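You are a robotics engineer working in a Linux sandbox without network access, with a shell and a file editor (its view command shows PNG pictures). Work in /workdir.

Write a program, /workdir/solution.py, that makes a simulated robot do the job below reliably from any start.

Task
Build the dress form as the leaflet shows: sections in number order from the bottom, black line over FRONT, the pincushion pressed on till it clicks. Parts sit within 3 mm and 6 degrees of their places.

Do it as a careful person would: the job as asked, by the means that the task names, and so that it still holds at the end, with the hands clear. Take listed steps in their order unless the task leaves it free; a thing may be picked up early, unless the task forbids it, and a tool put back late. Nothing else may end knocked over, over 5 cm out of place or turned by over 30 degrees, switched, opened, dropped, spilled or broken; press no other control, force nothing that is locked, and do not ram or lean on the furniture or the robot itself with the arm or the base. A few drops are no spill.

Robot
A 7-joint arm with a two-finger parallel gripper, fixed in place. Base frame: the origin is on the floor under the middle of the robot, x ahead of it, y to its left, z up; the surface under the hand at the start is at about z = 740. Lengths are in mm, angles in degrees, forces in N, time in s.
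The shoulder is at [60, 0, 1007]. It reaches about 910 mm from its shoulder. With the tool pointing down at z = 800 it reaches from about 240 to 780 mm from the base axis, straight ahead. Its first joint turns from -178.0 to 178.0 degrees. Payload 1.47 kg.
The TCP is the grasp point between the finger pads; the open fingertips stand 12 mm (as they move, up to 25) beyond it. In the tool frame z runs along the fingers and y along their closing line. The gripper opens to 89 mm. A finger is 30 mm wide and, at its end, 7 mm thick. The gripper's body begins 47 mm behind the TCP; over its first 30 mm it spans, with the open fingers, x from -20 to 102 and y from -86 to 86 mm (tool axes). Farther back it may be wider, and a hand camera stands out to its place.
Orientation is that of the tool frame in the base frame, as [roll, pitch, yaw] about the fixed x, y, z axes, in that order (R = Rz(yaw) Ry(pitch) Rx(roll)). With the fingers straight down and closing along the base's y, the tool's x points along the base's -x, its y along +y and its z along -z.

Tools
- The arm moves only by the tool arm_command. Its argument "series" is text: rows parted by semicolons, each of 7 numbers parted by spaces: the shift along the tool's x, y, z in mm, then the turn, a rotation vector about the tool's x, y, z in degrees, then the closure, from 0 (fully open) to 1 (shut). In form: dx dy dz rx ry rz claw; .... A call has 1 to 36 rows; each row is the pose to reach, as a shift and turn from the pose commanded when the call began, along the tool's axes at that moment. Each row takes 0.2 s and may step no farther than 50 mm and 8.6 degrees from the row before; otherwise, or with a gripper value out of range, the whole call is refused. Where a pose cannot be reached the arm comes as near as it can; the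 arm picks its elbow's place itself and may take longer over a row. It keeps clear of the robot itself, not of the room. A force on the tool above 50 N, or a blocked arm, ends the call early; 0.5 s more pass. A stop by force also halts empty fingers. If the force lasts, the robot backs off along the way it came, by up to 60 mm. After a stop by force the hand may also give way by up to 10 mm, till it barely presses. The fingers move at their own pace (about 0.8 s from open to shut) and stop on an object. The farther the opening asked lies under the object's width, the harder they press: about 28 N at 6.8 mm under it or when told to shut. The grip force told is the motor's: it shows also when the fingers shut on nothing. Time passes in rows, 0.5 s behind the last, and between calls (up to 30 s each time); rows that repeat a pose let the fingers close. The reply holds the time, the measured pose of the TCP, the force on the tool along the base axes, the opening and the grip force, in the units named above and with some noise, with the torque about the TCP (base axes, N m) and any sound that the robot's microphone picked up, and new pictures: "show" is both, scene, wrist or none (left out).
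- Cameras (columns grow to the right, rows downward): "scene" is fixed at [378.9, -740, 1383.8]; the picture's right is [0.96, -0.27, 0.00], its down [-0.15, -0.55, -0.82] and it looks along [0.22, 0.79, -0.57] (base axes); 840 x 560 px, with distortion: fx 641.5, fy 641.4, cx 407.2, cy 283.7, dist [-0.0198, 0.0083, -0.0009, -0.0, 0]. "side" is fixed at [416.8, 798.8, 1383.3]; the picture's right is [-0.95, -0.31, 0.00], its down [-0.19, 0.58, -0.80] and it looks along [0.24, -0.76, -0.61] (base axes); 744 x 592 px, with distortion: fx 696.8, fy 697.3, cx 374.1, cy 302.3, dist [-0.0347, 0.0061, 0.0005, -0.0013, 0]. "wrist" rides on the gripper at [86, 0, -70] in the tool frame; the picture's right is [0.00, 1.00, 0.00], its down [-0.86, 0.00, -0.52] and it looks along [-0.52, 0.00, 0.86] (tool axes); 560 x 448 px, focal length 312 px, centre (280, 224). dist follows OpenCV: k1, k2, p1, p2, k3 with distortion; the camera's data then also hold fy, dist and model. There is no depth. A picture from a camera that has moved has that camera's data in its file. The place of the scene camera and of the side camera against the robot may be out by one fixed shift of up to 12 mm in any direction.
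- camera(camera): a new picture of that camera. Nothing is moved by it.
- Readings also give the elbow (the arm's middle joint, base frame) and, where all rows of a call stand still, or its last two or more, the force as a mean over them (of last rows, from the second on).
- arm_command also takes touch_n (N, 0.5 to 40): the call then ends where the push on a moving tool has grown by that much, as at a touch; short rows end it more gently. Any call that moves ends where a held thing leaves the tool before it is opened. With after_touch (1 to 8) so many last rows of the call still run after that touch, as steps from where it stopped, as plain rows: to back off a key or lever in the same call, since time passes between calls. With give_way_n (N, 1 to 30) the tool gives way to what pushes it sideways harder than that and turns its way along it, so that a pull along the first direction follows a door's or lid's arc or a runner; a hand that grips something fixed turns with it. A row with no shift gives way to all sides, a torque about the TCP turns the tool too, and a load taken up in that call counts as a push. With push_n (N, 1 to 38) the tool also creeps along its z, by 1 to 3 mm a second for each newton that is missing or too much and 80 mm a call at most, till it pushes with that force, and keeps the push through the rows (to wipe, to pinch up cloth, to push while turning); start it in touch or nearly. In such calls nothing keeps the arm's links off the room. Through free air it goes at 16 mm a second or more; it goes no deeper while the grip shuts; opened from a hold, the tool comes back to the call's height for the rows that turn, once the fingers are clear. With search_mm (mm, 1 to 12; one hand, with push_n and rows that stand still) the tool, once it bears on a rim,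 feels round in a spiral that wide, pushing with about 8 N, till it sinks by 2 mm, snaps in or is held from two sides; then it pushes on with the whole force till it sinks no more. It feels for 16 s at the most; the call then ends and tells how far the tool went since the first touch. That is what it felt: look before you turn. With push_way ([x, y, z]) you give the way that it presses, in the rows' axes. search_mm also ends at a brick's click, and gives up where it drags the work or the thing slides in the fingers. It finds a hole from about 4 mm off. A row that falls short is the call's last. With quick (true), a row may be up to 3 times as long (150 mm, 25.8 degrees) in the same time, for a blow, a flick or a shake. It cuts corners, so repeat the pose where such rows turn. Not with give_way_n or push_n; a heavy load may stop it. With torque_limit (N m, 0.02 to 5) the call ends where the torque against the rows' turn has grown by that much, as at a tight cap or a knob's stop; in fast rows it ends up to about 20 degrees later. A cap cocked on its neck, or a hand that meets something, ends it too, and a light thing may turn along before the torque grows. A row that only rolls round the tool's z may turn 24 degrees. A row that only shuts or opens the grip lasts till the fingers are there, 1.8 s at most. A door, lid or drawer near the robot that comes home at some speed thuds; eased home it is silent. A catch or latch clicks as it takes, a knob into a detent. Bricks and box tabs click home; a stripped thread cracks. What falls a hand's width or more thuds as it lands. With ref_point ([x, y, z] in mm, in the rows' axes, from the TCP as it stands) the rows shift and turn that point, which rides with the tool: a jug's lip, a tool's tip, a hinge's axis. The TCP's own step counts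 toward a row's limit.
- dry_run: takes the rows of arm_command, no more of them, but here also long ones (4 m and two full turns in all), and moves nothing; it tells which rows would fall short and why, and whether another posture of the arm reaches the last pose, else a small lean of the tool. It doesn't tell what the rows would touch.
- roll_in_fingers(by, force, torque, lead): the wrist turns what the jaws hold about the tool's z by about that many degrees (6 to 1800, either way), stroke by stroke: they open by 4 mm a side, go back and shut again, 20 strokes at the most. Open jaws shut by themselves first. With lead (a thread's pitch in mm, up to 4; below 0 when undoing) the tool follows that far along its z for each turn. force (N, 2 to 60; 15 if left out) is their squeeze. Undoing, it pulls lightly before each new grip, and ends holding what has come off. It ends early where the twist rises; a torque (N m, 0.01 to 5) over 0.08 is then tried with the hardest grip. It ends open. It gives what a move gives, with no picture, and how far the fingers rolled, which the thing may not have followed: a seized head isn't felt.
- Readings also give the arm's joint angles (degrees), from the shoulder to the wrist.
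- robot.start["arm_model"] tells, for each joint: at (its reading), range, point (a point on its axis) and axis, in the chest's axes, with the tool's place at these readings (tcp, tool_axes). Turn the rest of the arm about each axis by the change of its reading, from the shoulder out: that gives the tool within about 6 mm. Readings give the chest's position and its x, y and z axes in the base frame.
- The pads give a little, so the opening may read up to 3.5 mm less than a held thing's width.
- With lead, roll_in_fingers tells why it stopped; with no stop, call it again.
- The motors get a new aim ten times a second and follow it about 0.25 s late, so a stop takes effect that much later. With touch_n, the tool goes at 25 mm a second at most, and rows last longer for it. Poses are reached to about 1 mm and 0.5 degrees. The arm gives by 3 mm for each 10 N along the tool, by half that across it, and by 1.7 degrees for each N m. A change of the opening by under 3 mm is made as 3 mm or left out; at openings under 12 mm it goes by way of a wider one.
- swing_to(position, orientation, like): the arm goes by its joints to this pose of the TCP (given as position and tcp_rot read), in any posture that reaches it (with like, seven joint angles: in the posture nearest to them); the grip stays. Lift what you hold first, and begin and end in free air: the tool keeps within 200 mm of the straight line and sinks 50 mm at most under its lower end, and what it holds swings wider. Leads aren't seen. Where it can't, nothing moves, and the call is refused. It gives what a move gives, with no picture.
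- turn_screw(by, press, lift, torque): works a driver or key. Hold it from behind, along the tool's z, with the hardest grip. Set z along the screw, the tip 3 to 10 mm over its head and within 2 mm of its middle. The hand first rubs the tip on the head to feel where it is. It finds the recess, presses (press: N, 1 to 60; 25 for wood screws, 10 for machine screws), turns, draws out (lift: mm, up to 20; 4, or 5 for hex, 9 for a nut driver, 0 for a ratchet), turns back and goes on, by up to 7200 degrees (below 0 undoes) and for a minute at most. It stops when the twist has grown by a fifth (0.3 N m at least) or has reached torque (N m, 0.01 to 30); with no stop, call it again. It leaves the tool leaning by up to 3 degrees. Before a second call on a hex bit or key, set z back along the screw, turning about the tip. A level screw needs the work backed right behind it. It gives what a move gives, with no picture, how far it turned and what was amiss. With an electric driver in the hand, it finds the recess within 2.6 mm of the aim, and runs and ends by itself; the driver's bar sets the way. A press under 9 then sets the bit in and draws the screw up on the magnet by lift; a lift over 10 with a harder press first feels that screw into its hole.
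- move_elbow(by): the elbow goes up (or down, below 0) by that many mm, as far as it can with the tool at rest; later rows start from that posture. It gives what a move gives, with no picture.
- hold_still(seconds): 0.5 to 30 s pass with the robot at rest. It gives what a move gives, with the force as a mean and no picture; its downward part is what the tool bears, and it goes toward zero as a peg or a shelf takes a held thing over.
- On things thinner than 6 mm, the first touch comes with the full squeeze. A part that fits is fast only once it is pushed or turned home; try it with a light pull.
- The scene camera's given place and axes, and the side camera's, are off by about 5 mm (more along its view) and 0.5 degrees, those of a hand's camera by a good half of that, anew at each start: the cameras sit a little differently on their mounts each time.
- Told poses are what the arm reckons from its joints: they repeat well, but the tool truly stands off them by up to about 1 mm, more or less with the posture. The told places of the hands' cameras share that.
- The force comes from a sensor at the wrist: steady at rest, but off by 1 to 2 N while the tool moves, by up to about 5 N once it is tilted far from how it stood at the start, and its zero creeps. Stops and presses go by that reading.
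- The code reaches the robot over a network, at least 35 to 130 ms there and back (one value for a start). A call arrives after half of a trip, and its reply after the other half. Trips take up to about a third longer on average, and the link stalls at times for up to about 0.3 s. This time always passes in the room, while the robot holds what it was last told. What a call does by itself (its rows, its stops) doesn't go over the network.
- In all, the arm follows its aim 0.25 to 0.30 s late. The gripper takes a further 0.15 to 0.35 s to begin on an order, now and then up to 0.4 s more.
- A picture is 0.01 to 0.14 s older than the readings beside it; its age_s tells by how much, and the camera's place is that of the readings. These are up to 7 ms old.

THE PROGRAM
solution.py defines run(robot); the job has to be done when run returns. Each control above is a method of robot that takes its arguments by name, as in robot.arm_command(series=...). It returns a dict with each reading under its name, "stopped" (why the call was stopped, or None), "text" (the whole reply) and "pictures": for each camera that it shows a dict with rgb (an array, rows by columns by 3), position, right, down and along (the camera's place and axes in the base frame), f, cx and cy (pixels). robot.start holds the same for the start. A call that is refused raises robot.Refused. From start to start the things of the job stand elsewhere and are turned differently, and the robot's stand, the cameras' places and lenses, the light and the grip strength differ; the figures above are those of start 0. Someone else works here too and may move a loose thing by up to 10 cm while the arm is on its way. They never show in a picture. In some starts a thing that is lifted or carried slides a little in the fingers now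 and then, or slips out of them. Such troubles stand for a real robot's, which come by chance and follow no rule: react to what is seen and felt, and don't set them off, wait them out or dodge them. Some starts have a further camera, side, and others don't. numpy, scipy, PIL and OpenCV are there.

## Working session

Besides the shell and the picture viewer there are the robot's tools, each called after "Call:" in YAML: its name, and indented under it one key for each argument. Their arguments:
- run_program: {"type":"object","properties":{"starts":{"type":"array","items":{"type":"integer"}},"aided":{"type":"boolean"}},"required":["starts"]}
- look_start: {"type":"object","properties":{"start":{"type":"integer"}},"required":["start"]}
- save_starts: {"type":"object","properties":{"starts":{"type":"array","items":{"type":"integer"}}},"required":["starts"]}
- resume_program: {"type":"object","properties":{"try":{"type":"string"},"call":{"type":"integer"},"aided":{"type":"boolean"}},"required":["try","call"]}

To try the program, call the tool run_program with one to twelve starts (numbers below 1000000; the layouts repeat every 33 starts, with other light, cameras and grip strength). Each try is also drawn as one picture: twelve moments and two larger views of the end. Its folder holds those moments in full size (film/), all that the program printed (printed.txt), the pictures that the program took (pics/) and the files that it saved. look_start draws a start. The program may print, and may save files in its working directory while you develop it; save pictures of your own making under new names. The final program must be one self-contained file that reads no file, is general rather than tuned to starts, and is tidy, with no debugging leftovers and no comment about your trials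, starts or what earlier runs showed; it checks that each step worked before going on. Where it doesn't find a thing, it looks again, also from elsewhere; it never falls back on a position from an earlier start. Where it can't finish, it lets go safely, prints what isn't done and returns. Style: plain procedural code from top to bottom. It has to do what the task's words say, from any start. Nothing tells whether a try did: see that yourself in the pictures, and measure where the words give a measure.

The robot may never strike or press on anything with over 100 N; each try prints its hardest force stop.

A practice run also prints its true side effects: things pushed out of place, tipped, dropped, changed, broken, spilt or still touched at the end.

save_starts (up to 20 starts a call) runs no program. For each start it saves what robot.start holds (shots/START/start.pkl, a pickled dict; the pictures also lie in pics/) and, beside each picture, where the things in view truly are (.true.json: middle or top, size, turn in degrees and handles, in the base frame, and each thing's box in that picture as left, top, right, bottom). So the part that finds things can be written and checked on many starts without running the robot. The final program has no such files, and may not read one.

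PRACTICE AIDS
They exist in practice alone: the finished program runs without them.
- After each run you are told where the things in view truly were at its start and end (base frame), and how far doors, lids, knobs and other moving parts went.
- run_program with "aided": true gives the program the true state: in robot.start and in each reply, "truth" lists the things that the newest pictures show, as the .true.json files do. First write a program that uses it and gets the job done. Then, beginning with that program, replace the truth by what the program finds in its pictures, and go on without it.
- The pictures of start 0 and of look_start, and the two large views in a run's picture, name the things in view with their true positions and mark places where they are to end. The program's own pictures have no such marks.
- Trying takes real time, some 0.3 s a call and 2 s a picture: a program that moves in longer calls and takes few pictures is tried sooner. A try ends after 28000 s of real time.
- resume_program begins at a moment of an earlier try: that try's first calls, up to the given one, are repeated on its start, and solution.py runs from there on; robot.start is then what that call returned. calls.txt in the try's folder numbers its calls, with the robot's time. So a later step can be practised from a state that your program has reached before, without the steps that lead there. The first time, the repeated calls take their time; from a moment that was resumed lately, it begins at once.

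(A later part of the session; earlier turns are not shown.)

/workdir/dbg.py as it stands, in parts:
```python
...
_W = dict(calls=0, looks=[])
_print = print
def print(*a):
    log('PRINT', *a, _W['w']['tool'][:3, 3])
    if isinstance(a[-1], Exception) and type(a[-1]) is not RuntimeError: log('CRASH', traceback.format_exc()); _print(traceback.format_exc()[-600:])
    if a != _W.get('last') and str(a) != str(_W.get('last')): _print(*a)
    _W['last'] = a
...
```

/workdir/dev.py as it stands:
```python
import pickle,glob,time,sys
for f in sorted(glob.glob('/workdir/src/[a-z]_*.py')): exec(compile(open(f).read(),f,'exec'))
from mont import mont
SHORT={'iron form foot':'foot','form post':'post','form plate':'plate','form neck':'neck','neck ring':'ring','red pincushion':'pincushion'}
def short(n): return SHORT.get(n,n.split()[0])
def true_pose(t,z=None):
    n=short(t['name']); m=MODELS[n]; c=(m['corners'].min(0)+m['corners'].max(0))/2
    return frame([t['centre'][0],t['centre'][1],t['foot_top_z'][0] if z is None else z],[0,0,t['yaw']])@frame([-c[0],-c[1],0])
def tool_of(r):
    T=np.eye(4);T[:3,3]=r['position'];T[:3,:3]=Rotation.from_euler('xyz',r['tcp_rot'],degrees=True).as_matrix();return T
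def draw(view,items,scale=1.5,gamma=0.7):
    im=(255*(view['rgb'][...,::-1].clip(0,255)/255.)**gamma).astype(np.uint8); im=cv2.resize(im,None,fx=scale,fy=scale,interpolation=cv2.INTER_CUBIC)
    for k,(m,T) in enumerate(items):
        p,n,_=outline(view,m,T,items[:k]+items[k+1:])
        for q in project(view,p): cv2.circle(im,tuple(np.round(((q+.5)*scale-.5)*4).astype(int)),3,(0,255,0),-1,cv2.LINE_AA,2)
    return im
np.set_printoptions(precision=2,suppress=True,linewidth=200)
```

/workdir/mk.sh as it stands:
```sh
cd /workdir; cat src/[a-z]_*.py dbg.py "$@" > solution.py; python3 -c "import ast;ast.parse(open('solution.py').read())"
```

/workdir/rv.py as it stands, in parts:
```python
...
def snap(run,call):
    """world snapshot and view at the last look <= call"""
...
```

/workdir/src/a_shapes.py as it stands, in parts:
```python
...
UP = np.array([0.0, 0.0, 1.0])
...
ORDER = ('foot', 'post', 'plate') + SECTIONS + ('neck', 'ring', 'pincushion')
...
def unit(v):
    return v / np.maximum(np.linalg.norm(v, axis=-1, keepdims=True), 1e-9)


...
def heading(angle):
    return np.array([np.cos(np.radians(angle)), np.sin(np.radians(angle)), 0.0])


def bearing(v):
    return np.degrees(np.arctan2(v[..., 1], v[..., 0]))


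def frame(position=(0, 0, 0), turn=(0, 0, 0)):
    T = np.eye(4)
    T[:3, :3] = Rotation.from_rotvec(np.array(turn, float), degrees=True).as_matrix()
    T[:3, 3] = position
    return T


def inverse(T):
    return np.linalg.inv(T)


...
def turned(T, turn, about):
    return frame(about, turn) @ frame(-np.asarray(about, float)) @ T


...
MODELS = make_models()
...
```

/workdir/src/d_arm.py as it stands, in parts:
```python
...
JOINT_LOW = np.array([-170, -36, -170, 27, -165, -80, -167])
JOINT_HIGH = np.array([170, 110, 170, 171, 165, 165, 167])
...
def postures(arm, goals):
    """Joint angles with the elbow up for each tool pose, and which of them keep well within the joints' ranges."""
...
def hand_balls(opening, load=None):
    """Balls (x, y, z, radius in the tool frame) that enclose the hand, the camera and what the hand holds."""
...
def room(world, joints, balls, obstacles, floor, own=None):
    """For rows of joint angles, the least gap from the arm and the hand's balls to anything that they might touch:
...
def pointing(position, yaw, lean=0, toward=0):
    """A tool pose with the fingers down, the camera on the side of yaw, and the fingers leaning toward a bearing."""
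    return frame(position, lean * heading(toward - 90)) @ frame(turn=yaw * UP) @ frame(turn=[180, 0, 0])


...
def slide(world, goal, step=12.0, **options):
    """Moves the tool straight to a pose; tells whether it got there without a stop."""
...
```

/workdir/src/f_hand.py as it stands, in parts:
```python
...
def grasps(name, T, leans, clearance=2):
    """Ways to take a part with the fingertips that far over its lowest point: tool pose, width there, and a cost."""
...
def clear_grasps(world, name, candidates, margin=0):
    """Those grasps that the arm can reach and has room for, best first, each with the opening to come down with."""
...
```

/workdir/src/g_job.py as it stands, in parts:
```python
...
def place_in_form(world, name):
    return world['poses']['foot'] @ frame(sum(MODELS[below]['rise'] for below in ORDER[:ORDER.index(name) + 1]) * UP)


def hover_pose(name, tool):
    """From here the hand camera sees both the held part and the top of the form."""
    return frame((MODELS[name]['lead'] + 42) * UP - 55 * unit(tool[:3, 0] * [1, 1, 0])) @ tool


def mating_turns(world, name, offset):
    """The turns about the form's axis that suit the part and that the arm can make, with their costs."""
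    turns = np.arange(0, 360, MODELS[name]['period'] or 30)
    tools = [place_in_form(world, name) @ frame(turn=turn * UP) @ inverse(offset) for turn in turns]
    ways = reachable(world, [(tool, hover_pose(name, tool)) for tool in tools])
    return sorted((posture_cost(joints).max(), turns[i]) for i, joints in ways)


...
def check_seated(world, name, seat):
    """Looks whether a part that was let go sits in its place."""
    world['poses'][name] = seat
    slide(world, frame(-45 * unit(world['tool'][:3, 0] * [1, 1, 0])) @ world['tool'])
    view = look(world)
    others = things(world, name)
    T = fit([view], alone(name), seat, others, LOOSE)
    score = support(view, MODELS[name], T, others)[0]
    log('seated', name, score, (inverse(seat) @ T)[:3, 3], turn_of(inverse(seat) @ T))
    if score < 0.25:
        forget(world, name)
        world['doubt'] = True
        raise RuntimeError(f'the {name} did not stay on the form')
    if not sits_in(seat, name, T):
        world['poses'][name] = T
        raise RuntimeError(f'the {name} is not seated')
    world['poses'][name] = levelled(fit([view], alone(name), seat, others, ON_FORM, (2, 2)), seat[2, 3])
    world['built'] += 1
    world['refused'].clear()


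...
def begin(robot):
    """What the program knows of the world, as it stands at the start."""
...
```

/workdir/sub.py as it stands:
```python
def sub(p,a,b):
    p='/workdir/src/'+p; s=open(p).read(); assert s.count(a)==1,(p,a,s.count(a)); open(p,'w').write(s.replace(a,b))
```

```bash
cd /workdir && cat > x_short.py <<'EOF'

_next = next_step
def next_step(world, failures):
    if _W['calls'] > 125: world['done'] = True; return
    return _next(world, failures)
EOF
sh mk.sh x_short.py; grep -n "log(" src/*.py | wc -l; ls src; cat rv.py
```

```text
18
a_shapes.py
b_edges.py
c_find.py
d_arm.py
e_look.py
f_hand.py
g_job.py
from dev import *
import os,json
_P={}
def snap(run,call):
    """world snapshot and view at the last look <= call"""
    L=pickle.load(open(f'runs/{run}/looks.pkl','rb')); files=sorted((f for f in os.listdir(f'runs/{run}/pics') if f.endswith('wrist.png')),key=lambda f:int(f.split('_')[0]))
    k=max(i for i,l in enumerate(L) if l['call']<=call); l=L[k]; w=l['world']
    w.setdefault('refused',[]); w.setdefault('centre',0.); w.setdefault('hemmed in',set()); w['last_seen']=w['last_seen'] if isinstance(w['last_seen'],dict) else {}; w['truth']={short(t['name']):t for t in l['truth'] or []}
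    if run not in _P: _P[run]=np.array([json.load(open(f'runs/{run}/pics/{f[:-3]}json'))['position'] for f in files],float)
    d=np.linalg.norm(_P[run]-l['pic']['position'],axis=1)+1e-4*np.abs(np.arange(len(files))-(k+len(files)-len(L)))
    pic=dict(l['pic'],rgb=cv2.imread(f'runs/{run}/pics/{files[d.argmin()]}')[...,::-1])
    return w,make_view(w,pic,l['tool'],l['opening'])
if __name__=='__main__':
    ims=[]
    for c in sys.argv[2:]:
        w,v=snap(sys.argv[1],int(c)); ims.append(draw(v,things(w),1.25))
    cv2.imwrite('v/a.png',mont(ims,2))
```

Call:
run_program:
  starts: [28]
  aided: true

```text
start 28: the program ran to its end; ended at 285 s after 145 calls; force stops 0; side effects: none; picture: runs/039_start28/film.png
truly, at the start (base frame, mm): iron form foot middle [371.0, 45.0, 755.0], turned 8.0 degrees; form post middle [478.0, 40.0, 774.0], turned -79.0 degrees; form plate middle [451.0, 202.0, 753.0], turned -91.0 degrees; seat section middle [647.0, -70.0, 751.0], turned -98.0 degrees; hip section middle [618.0, 244.0, 751.0], turned -97.0 degrees; haunch section middle [440.0, -290.0, 751.0], turned 162.0 degrees; belly section middle [536.0, 132.0, 751.0], turned -89.0 degrees; waist section middle [706.0, -204.0, 751.0], turned -66.0 degrees; midriff section middle [566.0, -103.0, 751.0], turned -82.0 degrees; rib section middle [720.0, 282.0, 751.0], turned -72.0 degrees; bust section middle [602.0, -275.0, 751.0], turned -135.0 degrees; chest section middle [527.0, 255.0, 751.0], turned -79.0 degrees; shoulder section middle [641.0, 131.0, 751.0], turned -118.0 degrees; form neck middle [743.0, -304.0, 759.0], turned 136.0 degrees; neck ring middle [443.0, -169.0, 744.0], turned 89.0 degrees; red pincushion middle [649.0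, 36.0, 754.0], turned 86.0 degrees
truly, at the end (base frame, mm): iron form foot middle [371.0, 45.0, 755.0], turned 8.0 degrees; form post middle [478.0, 40.0, 774.0], turned -79.0 degrees; form plate middle [400.0, 321.0, 753.0], turned -77.0 degrees; seat section middle [647.0, -70.0, 751.0], turned -98.0 degrees; hip section middle [618.0, 244.0, 751.0], turned -97.0 degrees; haunch section middle [440.0, -290.0, 751.0], turned 162.0 degrees; belly section middle [536.0, 132.0, 751.0], turned -89.0 degrees; waist section middle [706.0, -204.0, 751.0], turned -66.0 degrees; midriff section middle [566.0, -103.0, 751.0], turned -82.0 degrees; rib section middle [720.0, 282.0, 751.0], turned -72.0 degrees; bust section middle [602.0, -275.0, 751.0], turned -135.0 degrees; chest section middle [527.0, 255.0, 751.0], turned -79.0 degrees; shoulder section middle [641.0, 131.0, 751.0], turned -118.0 degrees; form neck middle [743.0, -304.0, 759.0], turned 136.0 degrees; neck ring middle [443.0, -169.0, 744.0], turned 89.0 degrees; red pincushion middle [649.0, 36.0, 754.0], turned 86.0 degrees
The dress form is built, and the pincushion has clicked home.
built 1 cpu 82
```

```bash
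cd /workdir && cat runs/039_start28/log.txt | cut -c1-200; cat > t28.py <<'EOF'
from rv import *
w,v=snap('039_start28',107)
print(w['poses']['plate'].round(2), w['poses']['foot'].round(2))
name='plate'
earlier = {below: place_in_form(w, below) for below in ORDER[1:ORDER.index(name)]}
fut = dict(w, poses=dict(w['poses'], **earlier), built=ORDER.index(name))
T=w['poses'][name]
c=[g for g in grasps(name,T,[0]) if g[2]<5]
print(len(c))
for g in clear_grasps(fut,name,c,20):
    print(g['cost'],g['width'],bearing(g['tool'][:3,0]))
    off=inverse(g['tool'])@T
    for turn in (0,180):
        tool=place_in_form(fut,name)@frame(turn=turn*UP)@inverse(off)
        j,f=postures(w['arm'],[tool,hover_pose(name,tool)])
        print(turn,f,j.round(0), tool[:3,3].round(0), hover_pose(name,tool)[:3,3].round(0))
EOF
python3 t28.py
```

```text
11 15 drift [-0.51 1.44 -0.12] [0.27 0.20 0.27]
13 19 drift [-0.09 -1.45 -0.05] [-0.10 0.00 0.00]
24 34 drift [0.00 1.38 0.25] [0.00 -0.00 -0.00]
33 56 PRINT centre 6.17 959.22 741.24 
33 56 aside plate
36 64 grasp plate 0.00 [450.62 200.86 741.24] [0.00 0.00 -1.00] 0.00 49.78 -16.00
52 86 load plate 0.74 [-0.24 0.12 0.16] [0.32 0.07 -0.24]
52 86 rest plate [379.94 239.51 742.52] 2.19 2.00
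54 102 load plate 0.73 [-0.32 -0.27 -0.12] [0.18 -0.19 0.13]
61 116 aside plate
64 120 grasp plate 0.00 [379.61 240.90 741.24] [0.00 0.00 -1.00] 0.00 49.78 -16.00
68 126 drift [0.98 0.23 -0.90] [0.00 0.00 0.20]
85 145 load plate 0.74 [-0.31 -0.28 0.51] [0.28 -0.10 0.18]
85 145 rest plate [400.05 319.52 742.49] 2.12 2.00
87 162 load plate 0.74 [-0.19 0.27 0.23] [-0.11 0.18 -0.21]
94 175 aside plate
97 179 grasp plate 0.00 [399.49 320.92 741.24] [0.00 0.00 -1.00] 0.00 49.78 -16.00
108 196 load plate 0.79 [-0.52 -0.12 0.38] [0.01 -0.11 -0.10]
108 196 rest plate [400.10 319.56 742.43] 2.01 2.00
110 214 load plate 0.78 [-0.15 0.34 0.13] [0.02 0.02 -0.06]
117 228 aside plate
120 232 grasp plate 0.00 [400.08 320.74 741.24] [0.00 0.00 -1.00] 0.00 49.78 -16.00
137 254 load plate 0.78 [-0.17 -0.14 0.33] [0.03 0.04 -0.08]
137 254 rest plate [400.11 319.48 742.64] 2.36 2.00
139 273 load plate 0.76 [-0.19 0.08 0.13] [-0.01 0.02 -0.06]
145 285 PRINT The dress form is built, and the pincushion has clicked home. [399.00 322.10 882.40]
[[ -0.23  -0.97   0.   399.49]
 [  0.97  -0.23   0.   320.92]
 [  0.     0.     1.   741.24]
 [  0.     0.     0.     1.  ]] [[  0.99  -0.14   0.   370.46]
 [  0.14   0.99   0.    45.05]
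 [  0.     0.     1.   741.24]
 [  0.     0.     0.     1.  ]]
2
-18.0 49.77885388167806 103.03080451829003
0 [ True False] [[  8. -17.   0. 159.   0.  38.   0.]
 [  8. -39.   0. 164.  -0.  55.   0.]] [370.  45. 832.] [316.  37. 888.]
180 [False False] [[   8.  -17.    0.  159.    0.   38. -180.]
 [   8.  -13.    0.  145.   -0.   48. -180.]] [370.  45. 832.] [425.  53. 888.]
-15.931284760152618 49.77885388167806 -76.96919548170999
0 [False False] [[   8.  -17.    0.  159.    0.   38. -180.]
 [   8.  -13.    0.  145.   -0.   48. -180.]] [370.  45. 832.] [425.  53. 888.]
180 [ True False] [[  8. -17.   0. 159.   0.  38.   0.]
 [  8. -39.   0. 164.  -0.  55.   0.]] [370.  45. 832.] [316.  37. 888.]
```

```bash
cd /workdir && cat > t29.py <<'EOF'
from rv import *
import glob
s=pickle.load(open(sorted(glob.glob('shots/*/start.pkl'))[0],'rb'))
print(s['arm_model']['range'])
w,v=snap('039_start28',107)
# foot places of all layouts
import re
seen={}
for f in glob.glob('shots/*/pics/*scene.true.json'):
    for t in json.load(open(f)):
        if isinstance(t,dict) and 'foot' in t.get('name',''): seen[f.split('/')[1]]=(t.get('centre',t.get('middle',t.get('top'))),t.get('turn'))
print(seen)
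def offsets(name):
    T=frame([450,0,741])
    return [inverse(g[0])@T for g in grasps(name,T,[0]) if g[2]<5]
offs={n:offsets(n) for n in ORDER[1:]}
for r in range(240,720,20):
    row=''
    for yaw in range(0,180,5):
        w['poses']['foot']=frame([r,0,w['table']],yaw*UP)
        bad=[n for n in ('post','plate','seat','waist','shoulder','neck','ring','pincushion') if not any(mating_turns(w,n,o) for o in offs[n][:4])]
        row+='.' if not bad else str(len(bad))
    print(r,row)
EOF
time python3 t29.py
```

```text
[[-175.0, 175.0], [-116.0, 118.0], [-175.0, 175.0], [-3.0, 181.0], [-175.0, 175.0], [-95.0, 178.0], [-175.0, 175.0]]
{}
240 888888888888888888888888888888888888
260 888888888888888888888888888888888888
280 888888888888888888888888888888888888
300 888888888888888888888888888888888888
320 777755555555555566766555555555555777
340 777755555555555555555555555555555777
360 4444...........1111..............444
380 4444...........1111..............444
400 2221...........1111..............222
420 ....................................
440 ....................................
460 ....................................
480 ....................................
500 ....................................
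520 ....................................
540 ....................................
560 ....................................
580 ....................................
600 ....................................
620 ....................................
640 ....................................
660 ....................................
680 ....................................
700 ....................................
real	0m53.948s
user	0m54.119s
sys	0m0.024s
```

```bash
cd /workdir && ls shots shots/1 shots/1/pics; ls runs/038_start28; head -c 600 shots/1/pics/*scene*.true.json; grep -rn "JOINT_LOW" src/*.py | head; grep -h "REFUSED\|out of reach" runs/*/log.txt | cut -c1-260 | head -40
```

```text
shots:
0
1
10
11
12
13
14
15
16
17
18
19
2
3
4
5
6
7
8
9

shots/1:
pics
start.pkl

shots/1/pics:
000_scene.json
000_scene.png
000_scene.true.json
000_side.json
000_side.png
000_side.true.json
000_wrist.json
000_wrist.png
000_wrist.true.json
calls.txt
film
film.png
pics
printed.txt
solution.py
{"time_s": 0.0, "things": [{"name": "iron form foot", "centre": [504.0, -5.0, 755.0], "size": [124.0, 99.0, 30.0], "yaw": -171.0, "tilt": 0, "foot_top_z": [740.0, 770.0], "box": [412, 277, 491, 340]}, {"name": "form post", "centre": [758.0, -17.0, 774.0], "size": [20.0, 20.0, 68.0], "yaw": 82.0, "tilt": 0, "foot_top_z": [740.0, 808.0], "box": [324, 183, 345, 221]}, {"name": "form plate", "centre": [383.0, 121.0, 753.0], "size": [78.0, 50.0, 26.0], "yaw": 179.0, "tilt": 0, "foot_top_z": [740.0, 766.0], "box": [436, 391, 487, 440]}, {"name": "seat section", "centre": [588.0, -173.0, 751.0], "sizsrc/d_arm.py:5:JOINT_LOW = np.array([-170, -36, -170, 27, -165, -80, -167])
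src/d_arm.py:47:    return joints, (np.linalg.norm(error, axis=1) < 0.5) & np.all((joints > JOINT_LOW) & (joints < JOINT_HIGH), 1)
1116 1684 REFUSED [-9.10 -55.80 -0.50 155.50 -7.40 84.80 -22.70] [-37.48 -77.61 0.00 155.37 2.77 89.54 -12.15] it found no way there; nothing moved
1116 1684 REFUSED [-9.10 -55.80 -0.50 155.50 -7.40 84.80 -22.70] [-37.48 -77.61 0.00 155.37 2.77 89.54 -12.15] it found no way there; nothing moved
1116 1684 REFUSED [-9.10 -55.80 -0.50 155.50 -7.40 84.80 -22.70] [-37.48 -77.61 0.00 155.37 2.77 89.54 -12.15] it found no way there; nothing moved
1116 1684 REFUSED [-9.10 -55.80 -0.50 155.50 -7.40 84.80 -22.70] [-37.48 -77.61 0.00 155.37 2.77 89.54 -12.15] it found no way there; nothing moved
1116 1684 REFUSED [-9.10 -55.80 -0.50 155.50 -7.40 84.80 -22.70] [-37.48 -77.61 0.00 155.37 2.77 89.54 -12.15] it found no way there; nothing moved
432 652 REFUSED [-45.50 -6.50 -2.00 145.20 52.90 53.20 55.00] [-65.67 22.69 0.00 137.60 69.51 82.38 -161.00] it found no way there; nothing moved
433 653 REFUSED [-45.50 -6.40 -2.00 145.20 53.00 53.20 55.00] [-65.77 22.71 0.00 137.57 69.40 82.42 -161.00] it found no way there; nothing moved
434 654 REFUSED [-45.50 -6.40 -2.00 145.20 53.00 53.20 55.00] [-65.78 22.70 0.00 137.56 69.39 82.43 -160.99] it found no way there; nothing moved
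7 114 REFUSED [-31.30 -25.10 -0.90 134.90 7.70 78.70 9.20] [-37.59 -51.92 0.00 155.96 -0.26 77.94 -7.45] it found no way there; nothing moved
7 114 REFUSED [-31.30 -25.10 -0.90 134.90 7.70 78.70 9.20] [-36.73 -44.43 0.00 142.03 -0.23 84.39 -6.62] it found no way there; nothing moved
7 114 REFUSED [-31.00 -25.00 -1.30 134.80 7.60 78.90 9.20] [-37.59 -51.92 0.00 155.96 -0.26 77.94 -7.45] it found no way there; nothing moved
7 114 REFUSED [-31.00 -25.00 -1.30 134.80 7.60 78.90 9.20] [-36.73 -44.43 0.00 142.03 -0.23 84.39 -6.62] it found no way there; nothing moved
27 142 SLIDE [162.43 38.62 771.01] "t: 142.3\nposition: [162.3, 38.4, 786.4]\ntcp_rot: [179.9, 31.9, 0.0]\nforce: [0.1, 0.3, 0.2]\nmoment: [0.0, 0.0, 0.01]\ngripper_width: 88.9\nfinger_force: 0.1\njoint angles: [10.2, -22.2, 0.3, 173.2, 6.3, 60.6, 5.7]\nelbow:
147 227 PRINT Trouble: a pose is out of reach [596.00 -605.80 852.60]
148 228 PRINT Trouble: a pose is out of reach [596.00 -605.80 852.50]
149 229 PRINT Trouble: a pose is out of reach [596.00 -605.80 852.50]
```

```bash
cd /workdir && python3 - <<'EOF'
import json,glob
for s in range(20):
    for t in json.load(open(f'shots/{s}/pics/000_scene.true.json'))['things']:
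        if 'foot' in t['name']: print(s,t['centre'][:2],t['yaw'])
import pickle,numpy as np
for f in sorted(glob.glob('runs/03[4-7]*/looks.pkl')):
    L=pickle.load(open(f,'rb')); 
    P=[l['world']['poses'].get('foot') for l in L if 'foot' in l['world']['poses']]
    if P: print(f,P[0][:2,3].round(0),P[-1][:2,3].round(0))
EOF
grep -h "foot" runs/*/log.txt | grep -i "TRUEMOVE\|PRINT" | head -20
```

```text
0 [491.0, 11.0] -41.0
1 [504.0, -5.0] -171.0
2 [422.0, 58.0] -2.0
3 [589.0, 99.0] -95.0
4 [531.0, -28.0] -79.0
5 [473.0, -76.0] -31.0
6 [523.0, 16.0] -23.0
7 [540.0, 80.0] -90.0
8 [520.0, 34.0] -9.0
9 [553.0, -129.0] 87.0
10 [433.0, -147.0] 173.0
11 [537.0, -85.0] -6.0
12 [518.0, -35.0] 22.0
13 [497.0, -21.0] 108.0
14 [579.0, 11.0] 176.0
15 [609.0, -3.0] -179.0
16 [540.0, -20.0] -90.0
17 [441.0, -146.0] -165.0
18 [403.0, 39.0] -102.0
19 [591.0, -36.0] 163.0
runs/034_start101/looks.pkl [419.  59.] [421.  58.]
runs/034_start21/looks.pkl [ 479. -128.] [ 480. -129.]
runs/034_start54/looks.pkl [ 478. -128.] [ 480. -129.]
runs/034_start56/looks.pkl [ 448. -179.] [ 449. -180.]
runs/034_start87/looks.pkl [ 477. -128.] [ 480. -129.]
runs/035_start120/looks.pkl [ 479. -128.] [ 481. -128.]
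runs/035_start57/looks.pkl [543. -27.] [544. -26.]
runs/035_start58/looks.pkl [533. -23.] [534. -23.]
runs/036_start120/looks.pkl [ 481. -129.] [ 481. -129.]
runs/037_start53/looks.pkl [482. -73.] [484. -72.]
runs/037_start55/looks.pkl [496. -63.] [496. -62.]
runs/037_start76/looks.pkl [ 431. -147.] [ 433. -147.]
runs/037_start84/looks.pkl [401.  39.] [402.  39.]
runs/037_start85/looks.pkl [590. -36.] [591. -36.]
36 59 PRINT Trouble: the foot has been moved [536.00 -21.70 901.10]
72 117 PRINT Trouble: the foot has been moved [536.50 -21.40 901.10]
108 168 PRINT Trouble: the foot has been moved [535.80 -21.20 901.20]
144 223 PRINT Trouble: the foot has been moved [536.60 -21.30 900.80]
180 282 PRINT Trouble: the foot has been moved [536.20 -21.20 900.50]
216 338 PRINT Trouble: the foot has been moved [536.00 -21.90 900.80]
252 394 PRINT Trouble: the foot has been moved [535.80 -21.50 900.70]
288 449 PRINT Trouble: the foot has been moved [536.40 -21.90 900.70]
289 450 PRINT Not done: foot, post, plate, seat, hip, haunch, belly, waist, midriff, rib, bust, chest, shoulder, neck, ring, pincushion [535.70 -21.70 941.00]
38 59 PRINT Trouble: the foot has been moved [584.60 -32.10 894.30]
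74 114 PRINT Trouble: the foot has been moved [584.40 -31.60 894.40]
110 168 PRINT Trouble: the foot has been moved [584.60 -32.10 893.60]
146 223 PRINT Trouble: the foot has been moved [584.30 -32.20 894.10]
182 279 PRINT Trouble: the foot has been moved [584.40 -32.50 894.50]
218 331 PRINT Trouble: the foot has been moved [584.30 -32.40 894.20]
254 386 PRINT Trouble: the foot has been moved [584.30 -31.80 894.00]
290 440 PRINT Trouble: the foot has been moved [583.90 -32.20 893.80]
291 442 PRINT Not done: foot, post, plate, seat, hip, haunch, belly, waist, midriff, rib, bust, chest, shoulder, neck, ring, pincushion [584.80 -31.60 934.00]
37 59 PRINT Trouble: the foot has been moved [528.90 -28.00 892.80]
73 116 PRINT Trouble: the foot has been moved [529.40 -27.70 893.30]
```

Call:
save_starts:
  starts: [20,21,22,23,24,25,28,61,94,127]

```text
shots/20: start.pkl, pics/000_scene.true.json, pics/000_wrist.true.json, pics/000_side.true.json
shots/21: start.pkl, pics/000_scene.true.json, pics/000_wrist.true.json, pics/000_side.true.json
shots/22: start.pkl, pics/000_scene.true.json, pics/000_wrist.true.json, pics/000_side.true.json
shots/23: start.pkl, pics/000_scene.true.json, pics/000_wrist.true.json, pics/000_side.true.json
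shots/24: start.pkl, pics/000_scene.true.json, pics/000_wrist.true.json, pics/000_side.true.json
shots/25: start.pkl, pics/000_scene.true.json, pics/000_wrist.true.json, pics/000_side.true.json
shots/28: start.pkl, pics/000_scene.true.json, pics/000_wrist.true.json, pics/000_side.true.json
shots/61: start.pkl, pics/000_scene.true.json, pics/000_wrist.true.json, pics/000_side.true.json
shots/94: start.pkl, pics/000_scene.true.json, pics/000_wrist.true.json, pics/000_side.true.json
shots/127: start.pkl, pics/000_scene.true.json, pics/000_wrist.true.json, pics/000_side.true.json
```

```bash
cd /workdir && cat > t30.py <<'EOF'
from rv import *
w,v=snap('039_start28',107)
for z in range(780,1140,40):
    row=''
    for r in range(260,420,20):
        T=pointing([r,0,z],0); j,f=postures(w['arm'],[T])
        g=[room(w,postures(w['arm'],[pointing([r,0,z],a)])[0],hand_balls(60),[],0)[0] for a in (0,90,170)]
        row+=' | %4.0f %3.0f %s %3.0f'%(j[0,1],j[0,3],'ok' if f[0] else '--',min(g))
    print(z,row)
EOF
python3 t30.py; cat x_probe.py | head -60; grep -n "hover_pose" src/*.py
```

```text
780  |  -34 -177 --  10 |  -27 179 --  30 |  -21 175 --  50 |  -17 171 --  70 |  -12 167 ok  90 |   -8 163 ok 109 |   -5 160 ok 129 |   -2 156 ok 149
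820  |  -47 -180 --   2 |  -39 177 --  22 |  -33 173 --  42 |  -27 169 ok  62 |  -22 166 ok  82 |  -17 162 ok 102 |  -13 158 ok 122 |   -9 154 ok 142
860  |  -55 176 --  -6 |  -47 173 --  14 |  -40 170 --  34 |  -34 166 ok  54 |  -29 163 ok  74 |  -24 159 ok  94 |  -20 156 ok 114 |  -15 152 ok 134
900  |  -58 171 -- -16 |  -52 168 --   4 |  -45 165 --  24 |  -40 162 --  44 |  -34 159 ok  64 |  -29 156 ok  84 |  -25 152 ok 104 |  -20 149 ok 124
940  |  -60 165 -- -26 |  -54 162 --  -6 |  -48 160 --  14 |  -43 157 --  34 |  -38 154 --  54 |  -33 151 ok  74 |  -28 148 ok  94 |  -24 145 ok 114
980  |  -60 158 -- -28 |  -54 156 --  -8 |  -49 154 --  12 |  -44 151 --  32 |  -39 149 --  52 |  -35 146 ok  72 |  -30 143 ok  92 |  -26 140 ok 112
1020  |  -58 151 -- -28 |  -54 149 --  -8 |  -49 147 --  12 |  -44 145 --  32 |  -40 142 --  52 |  -35 140 ok  72 |  -31 137 ok  92 |  -27 134 ok 112
1060  |  -56 144 -- -28 |  -52 142 --  -8 |  -48 140 --  12 |  -43 138 --  32 |  -39 136 --  52 |  -35 133 ok  72 |  -31 130 ok  92 |  -27 127 ok 112
1100  |  -54 136 -- -28 |  -50 134 --  -8 |  -46 132 --  12 |  -42 130 --  32 |  -38 128 --  52 |  -34 126 ok  72 |  -30 123 ok  92 |  -26 120 ok 112

def run(robot):
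    world = begin(robot); JOINT_HIGH[3] = 181
    for lean in (45, 38, 30):
      for r in (200, 170, 140, 110):
        goal = pointing([60 + r * np.cos(1.0), r * np.sin(1.0), 810], 57.3, lean, 237.3)
        j, fine = postures(world['arm'], [goal])
        angles = Rotation.from_matrix(goal[:3, :3]).as_euler('xyz', degrees=True)
        try:
            rep = robot.swing_to(position=goal[:3, 3].tolist(), orientation=angles.tolist(), like=j[0].tolist())
            d = robot.dry_run(series=' '.join('%.2f' % x for x in (*(np.array([0, 0, -50.]) @ goal[:3, :3]), 0, 0, 0, 0)))
            _print(lean, r, j[0].round(), fine[0], np.round(rep['joint angles']), np.round(rep['position'] - goal[:3, 3]), rep['stopped'], '|', d['text'][:90].replace('\n', ' '))
        except robot.Refused as e: _print(lean, r, j[0].round(), fine[0], 'refused', e)
src/g_job.py:9:def hover_pose(name, tool):
src/g_job.py:18:    ways = reachable(world, [(tool, hover_pose(name, tool)) for tool in tools])
src/g_job.py:97:        travel(world, hover_pose(name, ideal @ inverse(world['load'][1])))
```

```bash
cd /workdir && cat > x_probe2.py <<'EOF'

def run(robot):
    world = begin(robot)
    for way in (-25, 0, 25):
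      row = []
      for z in (1000,):
        for r in (320, 300, 285, 270, 255, 240, 320):
            goal = pointing(world['arm']['points'][0] * [1, 1, 0] + r * heading(way) + z * UP, way)
            j, fine = postures(world['arm'], [goal])
            angles = Rotation.from_matrix(goal[:3, :3]).as_euler('xyz', degrees=True)
            try:
                rep = robot.swing_to(position=goal[:3, 3].tolist(), orientation=angles.tolist(), like=j[0].tolist())
                row.append('%.0f>%.0f/%.0f' % (j[0][1], rep['joint angles'][1], rep['joint angles'][2]) + ('!' if rep['stopped'] else ''))
            except robot.Refused as e: row.append('%.0f ref' % j[0][1])
      _print(way, ' '.join(row))
EOF
sh mk.sh x_probe2.py; grep -l "7 114 REFUSED" runs/*/log.txt; grep -l "1116 1684 REFUSED" runs/*/log.txt
```

```text
runs/021_start16/log.txt
runs/022_start16/log.txt
runs/017_start15/log.txt
```

Call:
run_program:
  starts: [28,18,2]
  aided: true

```text
start 28: the program ran to its end; ended at 21 s after 21 calls; force stops 0; side effects: none; picture: runs/041_start28/film.png
truly, at the start (base frame, mm): iron form foot middle [371.0, 45.0, 755.0], turned 8.0 degrees; form post middle [478.0, 40.0, 774.0], turned -79.0 degrees; form plate middle [451.0, 202.0, 753.0], turned -91.0 degrees; seat section middle [647.0, -70.0, 751.0], turned -98.0 degrees; hip section middle [618.0, 244.0, 751.0], turned -97.0 degrees; haunch section middle [440.0, -290.0, 751.0], turned 162.0 degrees; belly section middle [536.0, 132.0, 751.0], turned -89.0 degrees; waist section middle [706.0, -204.0, 751.0], turned -66.0 degrees; midriff section middle [566.0, -103.0, 751.0], turned -82.0 degrees; rib section middle [720.0, 282.0, 751.0], turned -72.0 degrees;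 bust section middle [602.0, -275.0, 751.0], turned -135.0 degrees; chest section middle [527.0, 255.0, 751.0], turned -79.0 degrees; shoulder section middle [641.0, 131.0, 751.0], turned -118.0 degrees; form neck middle [743.0, -304.0, 759.0], turned 136.0 degrees; neck ring middle [443.0, -169.0, 744.0], turned 89.0 degrees; red pincushion middle [649.0, 36.0, 754.0], turned 86.0 degrees
truly, at the end (base frame, mm): iron form foot middle [371.0, 45.0, 755.0], turned 8.0 degrees; form post middle [478.0, 40.0, 774.0], turned -79.0 degrees; form plate middle [451.0, 202.0, 753.0], turned -91.0 degrees; seat section middle [647.0, -70.0, 751.0], turned -98.0 degrees; hip section middle [618.0, 244.0, 751.0], turned -97.0 degrees; haunch section middle [440.0, -290.0, 751.0], turned 162.0 degrees; belly section middle [536.0, 132.0, 751.0], turned -89.0 degrees; waist section middle [706.0, -204.0, 751.0], turned -66.0 degrees; midriff section middle [566.0, -103.0, 751.0], turned -82.0 degrees; rib section middle [720.0, 282.0, 751.0], turned -72.0 degrees; bust section middle [602.0, -275.0, 751.0], turned -135.0 degrees; chest section middle [527.0, 255.0, 751.0], turned -79.0 degrees; shoulder section middle [641.0, 131.0, 751.0], turned -118.0 degrees; form neck middle [743.0, -304.0, 759.0], turned 136.0 degrees; neck ring middle [443.0, -169.0, 744.0], turned 89.0 degrees; red pincushion middle [649.0, 36.0, 754.0], turned 86.0 degrees
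-25 -31>-31/-0 -35>-35/-0 -39>-39/-0 -42>-42/-0 -45 ref -49 ref -31>-31/-0
0 -31>-31/0 -35>-35/0 -39>-39/0 -42>-42/0 -45>-46/0 -49>-49/0 -31>-31/0
25 -31>-31/0 -35>-35/0 -39>-39/0 -42>-42/0 -45>-46/0 -49>-49/0 -31>-31/1

start 18: the program ran to its end; ended at 20 s after 21 calls; force stops 0; side effects: none; picture: runs/041_start18/film.png
truly, at the start (base frame, mm): iron form foot middle [403.0, 39.0, 755.0], turned -102.0 degrees; form post middle [723.0, 12.0, 774.0], turned -86.0 degrees; form plate middle [478.0, 258.0, 753.0], turned -163.0 degrees; seat section middle [634.0, 4.0, 751.0], turned -81.0 degrees; hip section middle [628.0, 369.0, 751.0], turned -87.0 degrees; haunch section middle [420.0, -184.0, 751.0], turned -90.0 degrees; belly section middle [545.0, 135.0, 751.0], turned 132.0 degrees; waist section middle [688.0, -136.0, 751.0], turned 95.0 degrees; midriff section middle [524.0, -94.0, 751.0], turned -131.0 degrees; rib section middle [723.0, 379.0, 751.0], turned -66.0 degrees; bust section middle [609.0, -146.0, 751.0], turned -93.0 degrees; chest section middle [486.0, 378.0, 751.0], turned 164.0 degrees; shoulder section middle [699.0, 219.0, 751.0], turned -92.0 degrees; form neck middle [709.0, -204.0, 759.0], turned -164.0 degrees; neck ring middle [454.0, 176.0, 744.0], turned 160.0 degrees; red pincushion middle [715.0, 90.0, 754.0], turned -115.0 degrees
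truly, at the end (base frame, mm): iron form foot middle [403.0, 39.0, 755.0], turned -102.0 degrees; form post middle [723.0, 12.0, 774.0], turned -86.0 degrees; form plate middle [478.0, 258.0, 753.0], turned -163.0 degrees; seat section middle [634.0, 4.0, 751.0], turned -81.0 degrees; hip section middle [628.0, 369.0, 751.0], turned -87.0 degrees; haunch section middle [420.0, -184.0, 751.0], turned -90.0 degrees; belly section middle [545.0, 135.0, 751.0], turned 132.0 degrees; waist section middle [688.0, -136.0, 751.0], turned 95.0 degrees; midriff section middle [524.0, -94.0, 751.0], turned -131.0 degrees; rib section middle [723.0, 379.0, 751.0], turned -66.0 degrees; bust section middle [609.0, -146.0, 751.0], turned -93.0 degrees; chest section middle [486.0, 378.0, 751.0], turned 164.0 degrees; shoulder section middle [699.0, 219.0, 751.0], turned -92.0 degrees; form neck middle [709.0, -204.0, 759.0], turned -164.0 degrees; neck ring middle [454.0, 176.0, 744.0], turned 160.0 degrees; red pincushion middle [715.0, 90.0, 754.0], turned -115.0 degrees
-25 -31>-31/-0 -35>-35/-0 -39>-39/-0 -42>-42/-0 -46 ref -49 ref -31>-31/-1
0 -31>-31/0 -35>-35/0 -39>-38/0 -42>-42/0 -46>-46/0 -49>-49/0 -31>-30/0
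25 -31>-31/1 -35>-35/1 -39>-39/1 -42>-42/1 -46>-46/1 -49>-49/1 -31>-31/1

start 2: the program ran to its end; ended at 21 s after 21 calls; force stops 0; side effects: none; picture: runs/041_start2/film.png
truly, at the start (base frame, mm): iron form foot middle [422.0, 58.0, 755.0], turned -2.0 degrees; form post middle [713.0, -265.0, 774.0], turned -168.0 degrees; form plate middle [358.0, 274.0, 753.0], turned 152.0 degrees; seat section middle [612.0, -80.0, 751.0], turned -93.0 degrees; hip section middle [629.0, 350.0, 751.0], turned -81.0 degrees; haunch section middle [457.0, -157.0, 751.0], turned -96.0 degrees; belly section middle [614.0, 102.0, 751.0], turned 104.0 degrees; waist section middle [722.0, -99.0, 751.0], turned -70.0 degrees; midriff section middle [590.0, 14.0, 751.0], turned -8.0 degrees; rib section middle [713.0, 366.0, 751.0], turned -98.0 degrees; bust section middle [608.0, -192.0, 751.0], turned -119.0 degrees; chest section middle [491.0, 294.0, 751.0], turned -60.0 degrees; shoulder section middle [727.0, 147.0, 751.0], turned 114.0 degrees; form neck middle [612.0, -312.0, 759.0], turned -79.0 degrees; neck ring middle [523.0, 164.0, 744.0], turned -115.0 degrees; red pincushion middle [694.0, 28.0, 754.0], turned -109.0 degrees
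truly, at the end (base frame, mm): iron form foot middle [422.0, 58.0, 755.0], turned -2.0 degrees; form post middle [713.0, -265.0, 774.0], turned -168.0 degrees; form plate middle [358.0, 274.0, 753.0], turned 152.0 degrees; seat section middle [612.0, -80.0, 751.0], turned -93.0 degrees; hip section middle [629.0, 350.0, 751.0], turned -81.0 degrees; haunch section middle [457.0, -157.0, 751.0], turned -96.0 degrees; belly section middle [614.0, 102.0, 751.0], turned 104.0 degrees; waist section middle [722.0, -99.0, 751.0], turned -70.0 degrees; midriff section middle [590.0, 14.0, 751.0], turned -8.0 degrees; rib section middle [713.0, 366.0, 751.0], turned -98.0 degrees; bust section middle [608.0, -192.0, 751.0], turned -119.0 degrees; chest section middle [491.0, 294.0, 751.0], turned -60.0 degrees; shoulder section middle [727.0, 147.0, 751.0], turned 114.0 degrees; form neck middle [612.0, -312.0, 759.0], turned -79.0 degrees; neck ring middle [523.0, 164.0, 744.0], turned -115.0 degrees; red pincushion middle [694.0, 28.0, 754.0], turned -109.0 degrees
-25 -31>-31/0 -35>-35/0 -39>-38/0 -42>-42/0 -45 ref -49 ref -31>-31/0
0 -31>-31/0 -35>-35/0 -39>-39/0 -42>-42/0 -45>-46/0 -49>-50/0 -31>-31/0
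25 -31>-31/1 -35>-35/1 -39>-39/1 -42>-42/1 -45>-45/1 -49>-49/1 -31>-31/1
```

```bash
cd /workdir && sed -i 's/for way in (-25, 0, 25):/for way in (-15, -35, -50, -70, -90, 45, 70, 90):/; s/for r in (320, 300, 285, 270, 255, 240, 320)/for r in (340, 300, 285, 275, 265, 255, 340)/' x_probe2.py && sh mk.sh x_probe2.py
```

```text
(no output)
```

Call:
run_program:
  starts: [28,23]
  aided: true

```text
start 28: the program ran to its end; ended at 53 s after 56 calls; force stops 0; side effects: none; picture: runs/042_start28/film.png
truly, at the start (base frame, mm): iron form foot middle [371.0, 45.0, 755.0], turned 8.0 degrees; form post middle [478.0, 40.0, 774.0], turned -79.0 degrees; form plate middle [451.0, 202.0, 753.0], turned -91.0 degrees; seat section middle [647.0, -70.0, 751.0], turned -98.0 degrees; hip section middle [618.0, 244.0, 751.0], turned -97.0 degrees; haunch section middle [440.0, -290.0, 751.0], turned 162.0 degrees; belly section middle [536.0, 132.0, 751.0], turned -89.0 degrees; waist section middle [706.0, -204.0, 751.0], turned -66.0 degrees; midriff section middle [566.0, -103.0, 751.0], turned -82.0 degrees; rib section middle [720.0, 282.0, 751.0], turned -72.0 degrees; bust section middle [602.0, -275.0, 751.0], turned -135.0 degrees; chest section middle [527.0, 255.0, 751.0], turned -79.0 degrees; shoulder section middle [641.0, 131.0, 751.0], turned -118.0 degrees; form neck middle [743.0, -304.0, 759.0], turned 136.0 degrees; neck ring middle [443.0, -169.0, 744.0], turned 89.0 degrees; red pincushion middle [649.0, 36.0, 754.0], turned 86.0 degrees
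truly, at the end (base frame, mm): iron form foot middle [371.0, 45.0, 755.0], turned 8.0 degrees; form post middle [478.0, 40.0, 774.0], turned -79.0 degrees; form plate middle [451.0, 202.0, 753.0], turned -91.0 degrees; seat section middle [647.0, -70.0, 751.0], turned -98.0 degrees; hip section middle [618.0, 244.0, 751.0], turned -97.0 degrees; haunch section middle [440.0, -290.0, 751.0], turned 162.0 degrees; belly section middle [536.0, 132.0, 751.0], turned -89.0 degrees; waist section middle [706.0, -204.0, 751.0], turned -66.0 degrees; midriff section middle [566.0, -103.0, 751.0], turned -82.0 degrees; rib section middle [720.0, 282.0, 751.0], turned -72.0 degrees; bust section middle [602.0, -275.0, 751.0], turned -135.0 degrees; chest section middle [527.0, 255.0, 751.0], turned -79.0 degrees; shoulder section middle [641.0, 131.0, 751.0], turned -118.0 degrees; form neck middle [743.0, -304.0, 759.0], turned 136.0 degrees; neck ring middle [443.0, -169.0, 744.0], turned 89.0 degrees; red pincushion middle [649.0, 36.0, 754.0], turned 86.0 degrees
-15 -27>-27/-0 -35>-36/-0 -39>-39/-0 -41>-41/-0 -43>-43/-0 -45>-46/-0 -27>-27/-1
-35 -27>-27/-1 -35>-35/0 -39>-39/0 -41>-41/0 -43 ref -45 ref -27>-26/-0
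-50 -27>-27/1 -35>-35/0 -39>-39/-1 -41>-41/0 -43>-43/0 -45 ref -27>-26/0
-70 -27>-27/-2 -35>-35/-2 -39 ref -41 ref -43 ref -45 ref -27>-26/-3
-90 -27>-27/-2 -35>-35/-2 -39>-39/-2 -41 ref -43>-43/2 -45>-46/-0 -27>-27/-1
45 -27>-26/1 -35>-35/1 -39>-38/1 -41>-41/1 -43>-43/1 -45>-45/-0 -27>-26/0
70 -27>-26/0 -35>-35/0 -39>-38/1 -41>-41/1 -43>-43/1 -45>-46/2 -27>-26/0
90 -27>-27/-1 -35>-35/1 -39>-39/1 -41>-41/1 -43>-43/1 -45>-46/1 -27>-27/-1

start 23: the program ran to its end; ended at 54 s after 56 calls; force stops 0; side effects: none; picture: runs/042_start23/film.png
truly, at the start (base frame, mm): iron form foot middle [450.0, -181.0, 755.0], turned 2.0 degrees; form post middle [622.0, -114.0, 774.0], turned -171.0 degrees; form plate middle [502.0, -18.0, 753.0], turned -103.0 degrees; seat section middle [628.0, -191.0, 751.0], turned -106.0 degrees; hip section middle [703.0, 180.0, 751.0], turned -93.0 degrees; haunch section middle [474.0, -380.0, 751.0], turned -70.0 degrees; belly section middle [602.0, 82.0, 751.0], turned -90.0 degrees; waist section middle [737.0, -271.0, 751.0], turned -72.0 degrees; midriff section middle [545.0, -289.0, 751.0], turned -6.0 degrees; rib section middle [814.0, 168.0, 751.0], turned -91.0 degrees; bust section middle [741.0, -397.0, 751.0], turned -92.0 degrees; chest section middle [481.0, 185.0, 751.0], turned -101.0 degrees; shoulder section middle [754.0, 7.0, 751.0], turned -131.0 degrees; form neck middle [531.0, -484.0, 759.0], turned -127.0 degrees; neck ring middle [644.0, -27.0, 744.0], turned 129.0 degrees; red pincushion middle [746.0, -121.0, 754.0], turned 68.0 degrees
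truly, at the end (base frame, mm): iron form foot middle [450.0, -181.0, 755.0], turned 2.0 degrees; form post middle [622.0, -114.0, 774.0], turned -171.0 degrees; form plate middle [502.0, -18.0, 753.0], turned -103.0 degrees; seat section middle [628.0, -191.0, 751.0], turned -106.0 degrees; hip section middle [703.0, 180.0, 751.0], turned -93.0 degrees; haunch section middle [474.0, -380.0, 751.0], turned -70.0 degrees; belly section middle [602.0, 82.0, 751.0], turned -90.0 degrees; waist section middle [737.0, -271.0, 751.0], turned -72.0 degrees; midriff section middle [545.0, -289.0, 751.0], turned -6.0 degrees; rib section middle [814.0, 168.0, 751.0], turned -91.0 degrees; bust section middle [741.0, -397.0, 751.0], turned -92.0 degrees; chest section middle [481.0, 185.0, 751.0], turned -101.0 degrees; shoulder section middle [754.0, 7.0, 751.0], turned -131.0 degrees; form neck middle [531.0, -484.0, 759.0], turned -127.0 degrees; neck ring middle [644.0, -27.0, 744.0], turned 129.0 degrees; red pincushion middle [746.0, -121.0, 754.0], turned 68.0 degrees
-15 -27>-26/-1 -35>-35/-1 -39>-38/-1 -41>-41/-1 -43>-43/-1 -45>-45/-1 -27>-26/-1
-35 -27>-26/-1 -35>-35/0 -39>-38/0 -41>-41/0 -43 ref -45 ref -27>-26/-0
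-50 -27>-27/1 -35>-35/0 -39>-38/-1 -41>-41/0 -43 ref -45 ref -27>-26/0
-70 -27>-26/-2 -35>-35/-2 -39 ref -41 ref -43 ref -45 ref -27>-26/-3
-90 -27>-27/-2 -35>-35/-3 -39>-39/-3 -41 ref -43>-43/2 -45>-45/-0 -27>-26/-1
45 -27>-26/1 -35>-35/1 -39>-38/1 -41>-41/1 -43>-43/1 -45>-46/-0 -27>-26/-0
70 -27>-27/-0 -35>-35/0 -39>-39/1 -41>-41/1 -43>-43/1 -45>-46/1 -27>-26/-0
90 -27>-27/2 -35>-36/2 -39>-39/2 -41>-41/2 -43>-43/2 -45>-46/1 -27>-26/2
```

```bash
cd /workdir && python3 - <<'EOF'
from sub import sub
sub('d_arm.py', "JOINT_LOW = np.array([-170, -36, -170,", "JOINT_LOW = np.array([-170, -41, -170,")
sub('d_arm.py', """    return joints, (np.linalg.norm(error, axis=1) < 0.5) & np.all((joints > JOINT_LOW) & (joints < JOINT_HIGH), 1)
""", """    within = np.all((joints > JOINT_LOW) & (joints < JOINT_HIGH), 1)
    elbow_clear = (np.abs(joints[:, 0]) < 35) | (joints[:, 1] > JOINT_LOW[1] + 5)
    return joints, (np.linalg.norm(error, axis=1) < 0.5) & within & elbow_clear
""")
sub('g_job.py', '''def hover_pose(name, tool):
    """From here the hand camera sees both the held part and the top of the form."""
    return frame((MODELS[name]['lead'] + 42) * UP - 55 * unit(tool[:3, 0] * [1, 1, 0])) @ tool
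''', '''def drawn_back(tool, distance, pivot):
    """A pose that brings the camera over the form; near the robot it leans outward, to leave the wrist room."""
    tool = frame(-distance * unit(tool[:3, 0] * [1, 1, 0])) @ tool
    lean = np.clip((365 - np.linalg.norm(tool[:2, 3])) / 4.5, 0, 14)
    return turned(tool, lean * heading(bearing(tool[:3, 3]) + 90), pivot)


def hover_pose(name, tool):
    """From here the hand camera sees both the held part and the top of the form."""
    return drawn_back(frame((MODELS[name]['lead'] + 42) * UP) @ tool, 55, tool[:3, 3])
''')
sub('g_job.py', "    slide(world, frame(-45 * unit(world['tool'][:3, 0] * [1, 1, 0])) @ world['tool'])\n", "    slide(world, drawn_back(world['tool'], 45, seat[:3, 3]))\n")
EOF
sh mk.sh; cat > t29.py <<'EOF'
from rv import *
w,v=snap('039_start28',107)
def offsets(name):
    T=frame([450,0,741])
    return [inverse(g[0])@T for g in grasps(name,T,[0]) if g[2]<5]
offs={n:offsets(n) for n in ORDER[1:]}
print({n:len(o) for n,o in offs.items()})
for way in (0,-25):
 for r in range(320,460,15):
    row=''; B=set()
    for yaw in range(0,180,5):
        w['poses']['foot']=frame(r*heading(way)+w['table']*UP,(yaw+way)*UP)
        bad=[n for n in ('post','plate','seat','waist','shoulder','neck','ring','pincushion') if not any(mating_turns(w,n,o) for o in offs[n][::max(1,len(offs[n])//8)])]
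        row+='.' if not bad else str(len(bad)); B|=set(bad)
    print(way,r,row,B or '')
EOF
cat dev.py | head -20; time python3 t29.py
```

```text
import pickle,glob,time,sys
for f in sorted(glob.glob('/workdir/src/[a-z]_*.py')): exec(compile(open(f).read(),f,'exec'))
from mont import mont
SHORT={'iron form foot':'foot','form post':'post','form plate':'plate','form neck':'neck','neck ring':'ring','red pincushion':'pincushion'}
def short(n): return SHORT.get(n,n.split()[0])
def true_pose(t,z=None):
    n=short(t['name']); m=MODELS[n]; c=(m['corners'].min(0)+m['corners'].max(0))/2
    return frame([t['centre'][0],t['centre'][1],t['foot_top_z'][0] if z is None else z],[0,0,t['yaw']])@frame([-c[0],-c[1],0])
def tool_of(r):
    T=np.eye(4);T[:3,3]=r['position'];T[:3,:3]=Rotation.from_euler('xyz',r['tcp_rot'],degrees=True).as_matrix();return T
def draw(view,items,scale=1.5,gamma=0.7):
    im=(255*(view['rgb'][...,::-1].clip(0,255)/255.)**gamma).astype(np.uint8); im=cv2.resize(im,None,fx=scale,fy=scale,interpolation=cv2.INTER_CUBIC)
    for k,(m,T) in enumerate(items):
        p,n,_=outline(view,m,T,items[:k]+items[k+1:])
        for q in project(view,p): cv2.circle(im,tuple(np.round(((q+.5)*scale-.5)*4).astype(int)),3,(0,255,0),-1,cv2.LINE_AA,2)
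    return im
np.set_printoptions(precision=2,suppress=True,linewidth=200)
{'post': 4, 'plate': 2, 'seat': 2, 'hip': 2, 'haunch': 2, 'belly': 2, 'waist': 2, 'midriff': 2, 'rib': 2, 'bust': 2, 'chest': 2, 'shoulder': 2, 'neck': 24, 'ring': 24, 'pincushion': 24}
0 320 555555555555555555555555555555555555 {'shoulder', 'waist', 'pincushion', 'ring', 'neck'}
0 335 .................................... 
0 350 .................................... 
0 365 .................................... 
0 380 .................................... 
0 395 .................................... 
0 410 .................................... 
0 425 .................................... 
0 440 .................................... 
0 455 .................................... 
-25 320 444444444444444444444444444444444444 {'shoulder', 'pincushion', 'ring', 'neck'}
-25 335 .................................... 
-25 350 .................................... 
-25 365 .................................... 
-25 380 .................................... 
-25 395 .................................... 
-25 410 .................................... 
-25 425 .................................... 
-25 440 .................................... 
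-25 455 .................................... 
real	0m46.501s
user	0m46.549s
sys	0m0.048s
```

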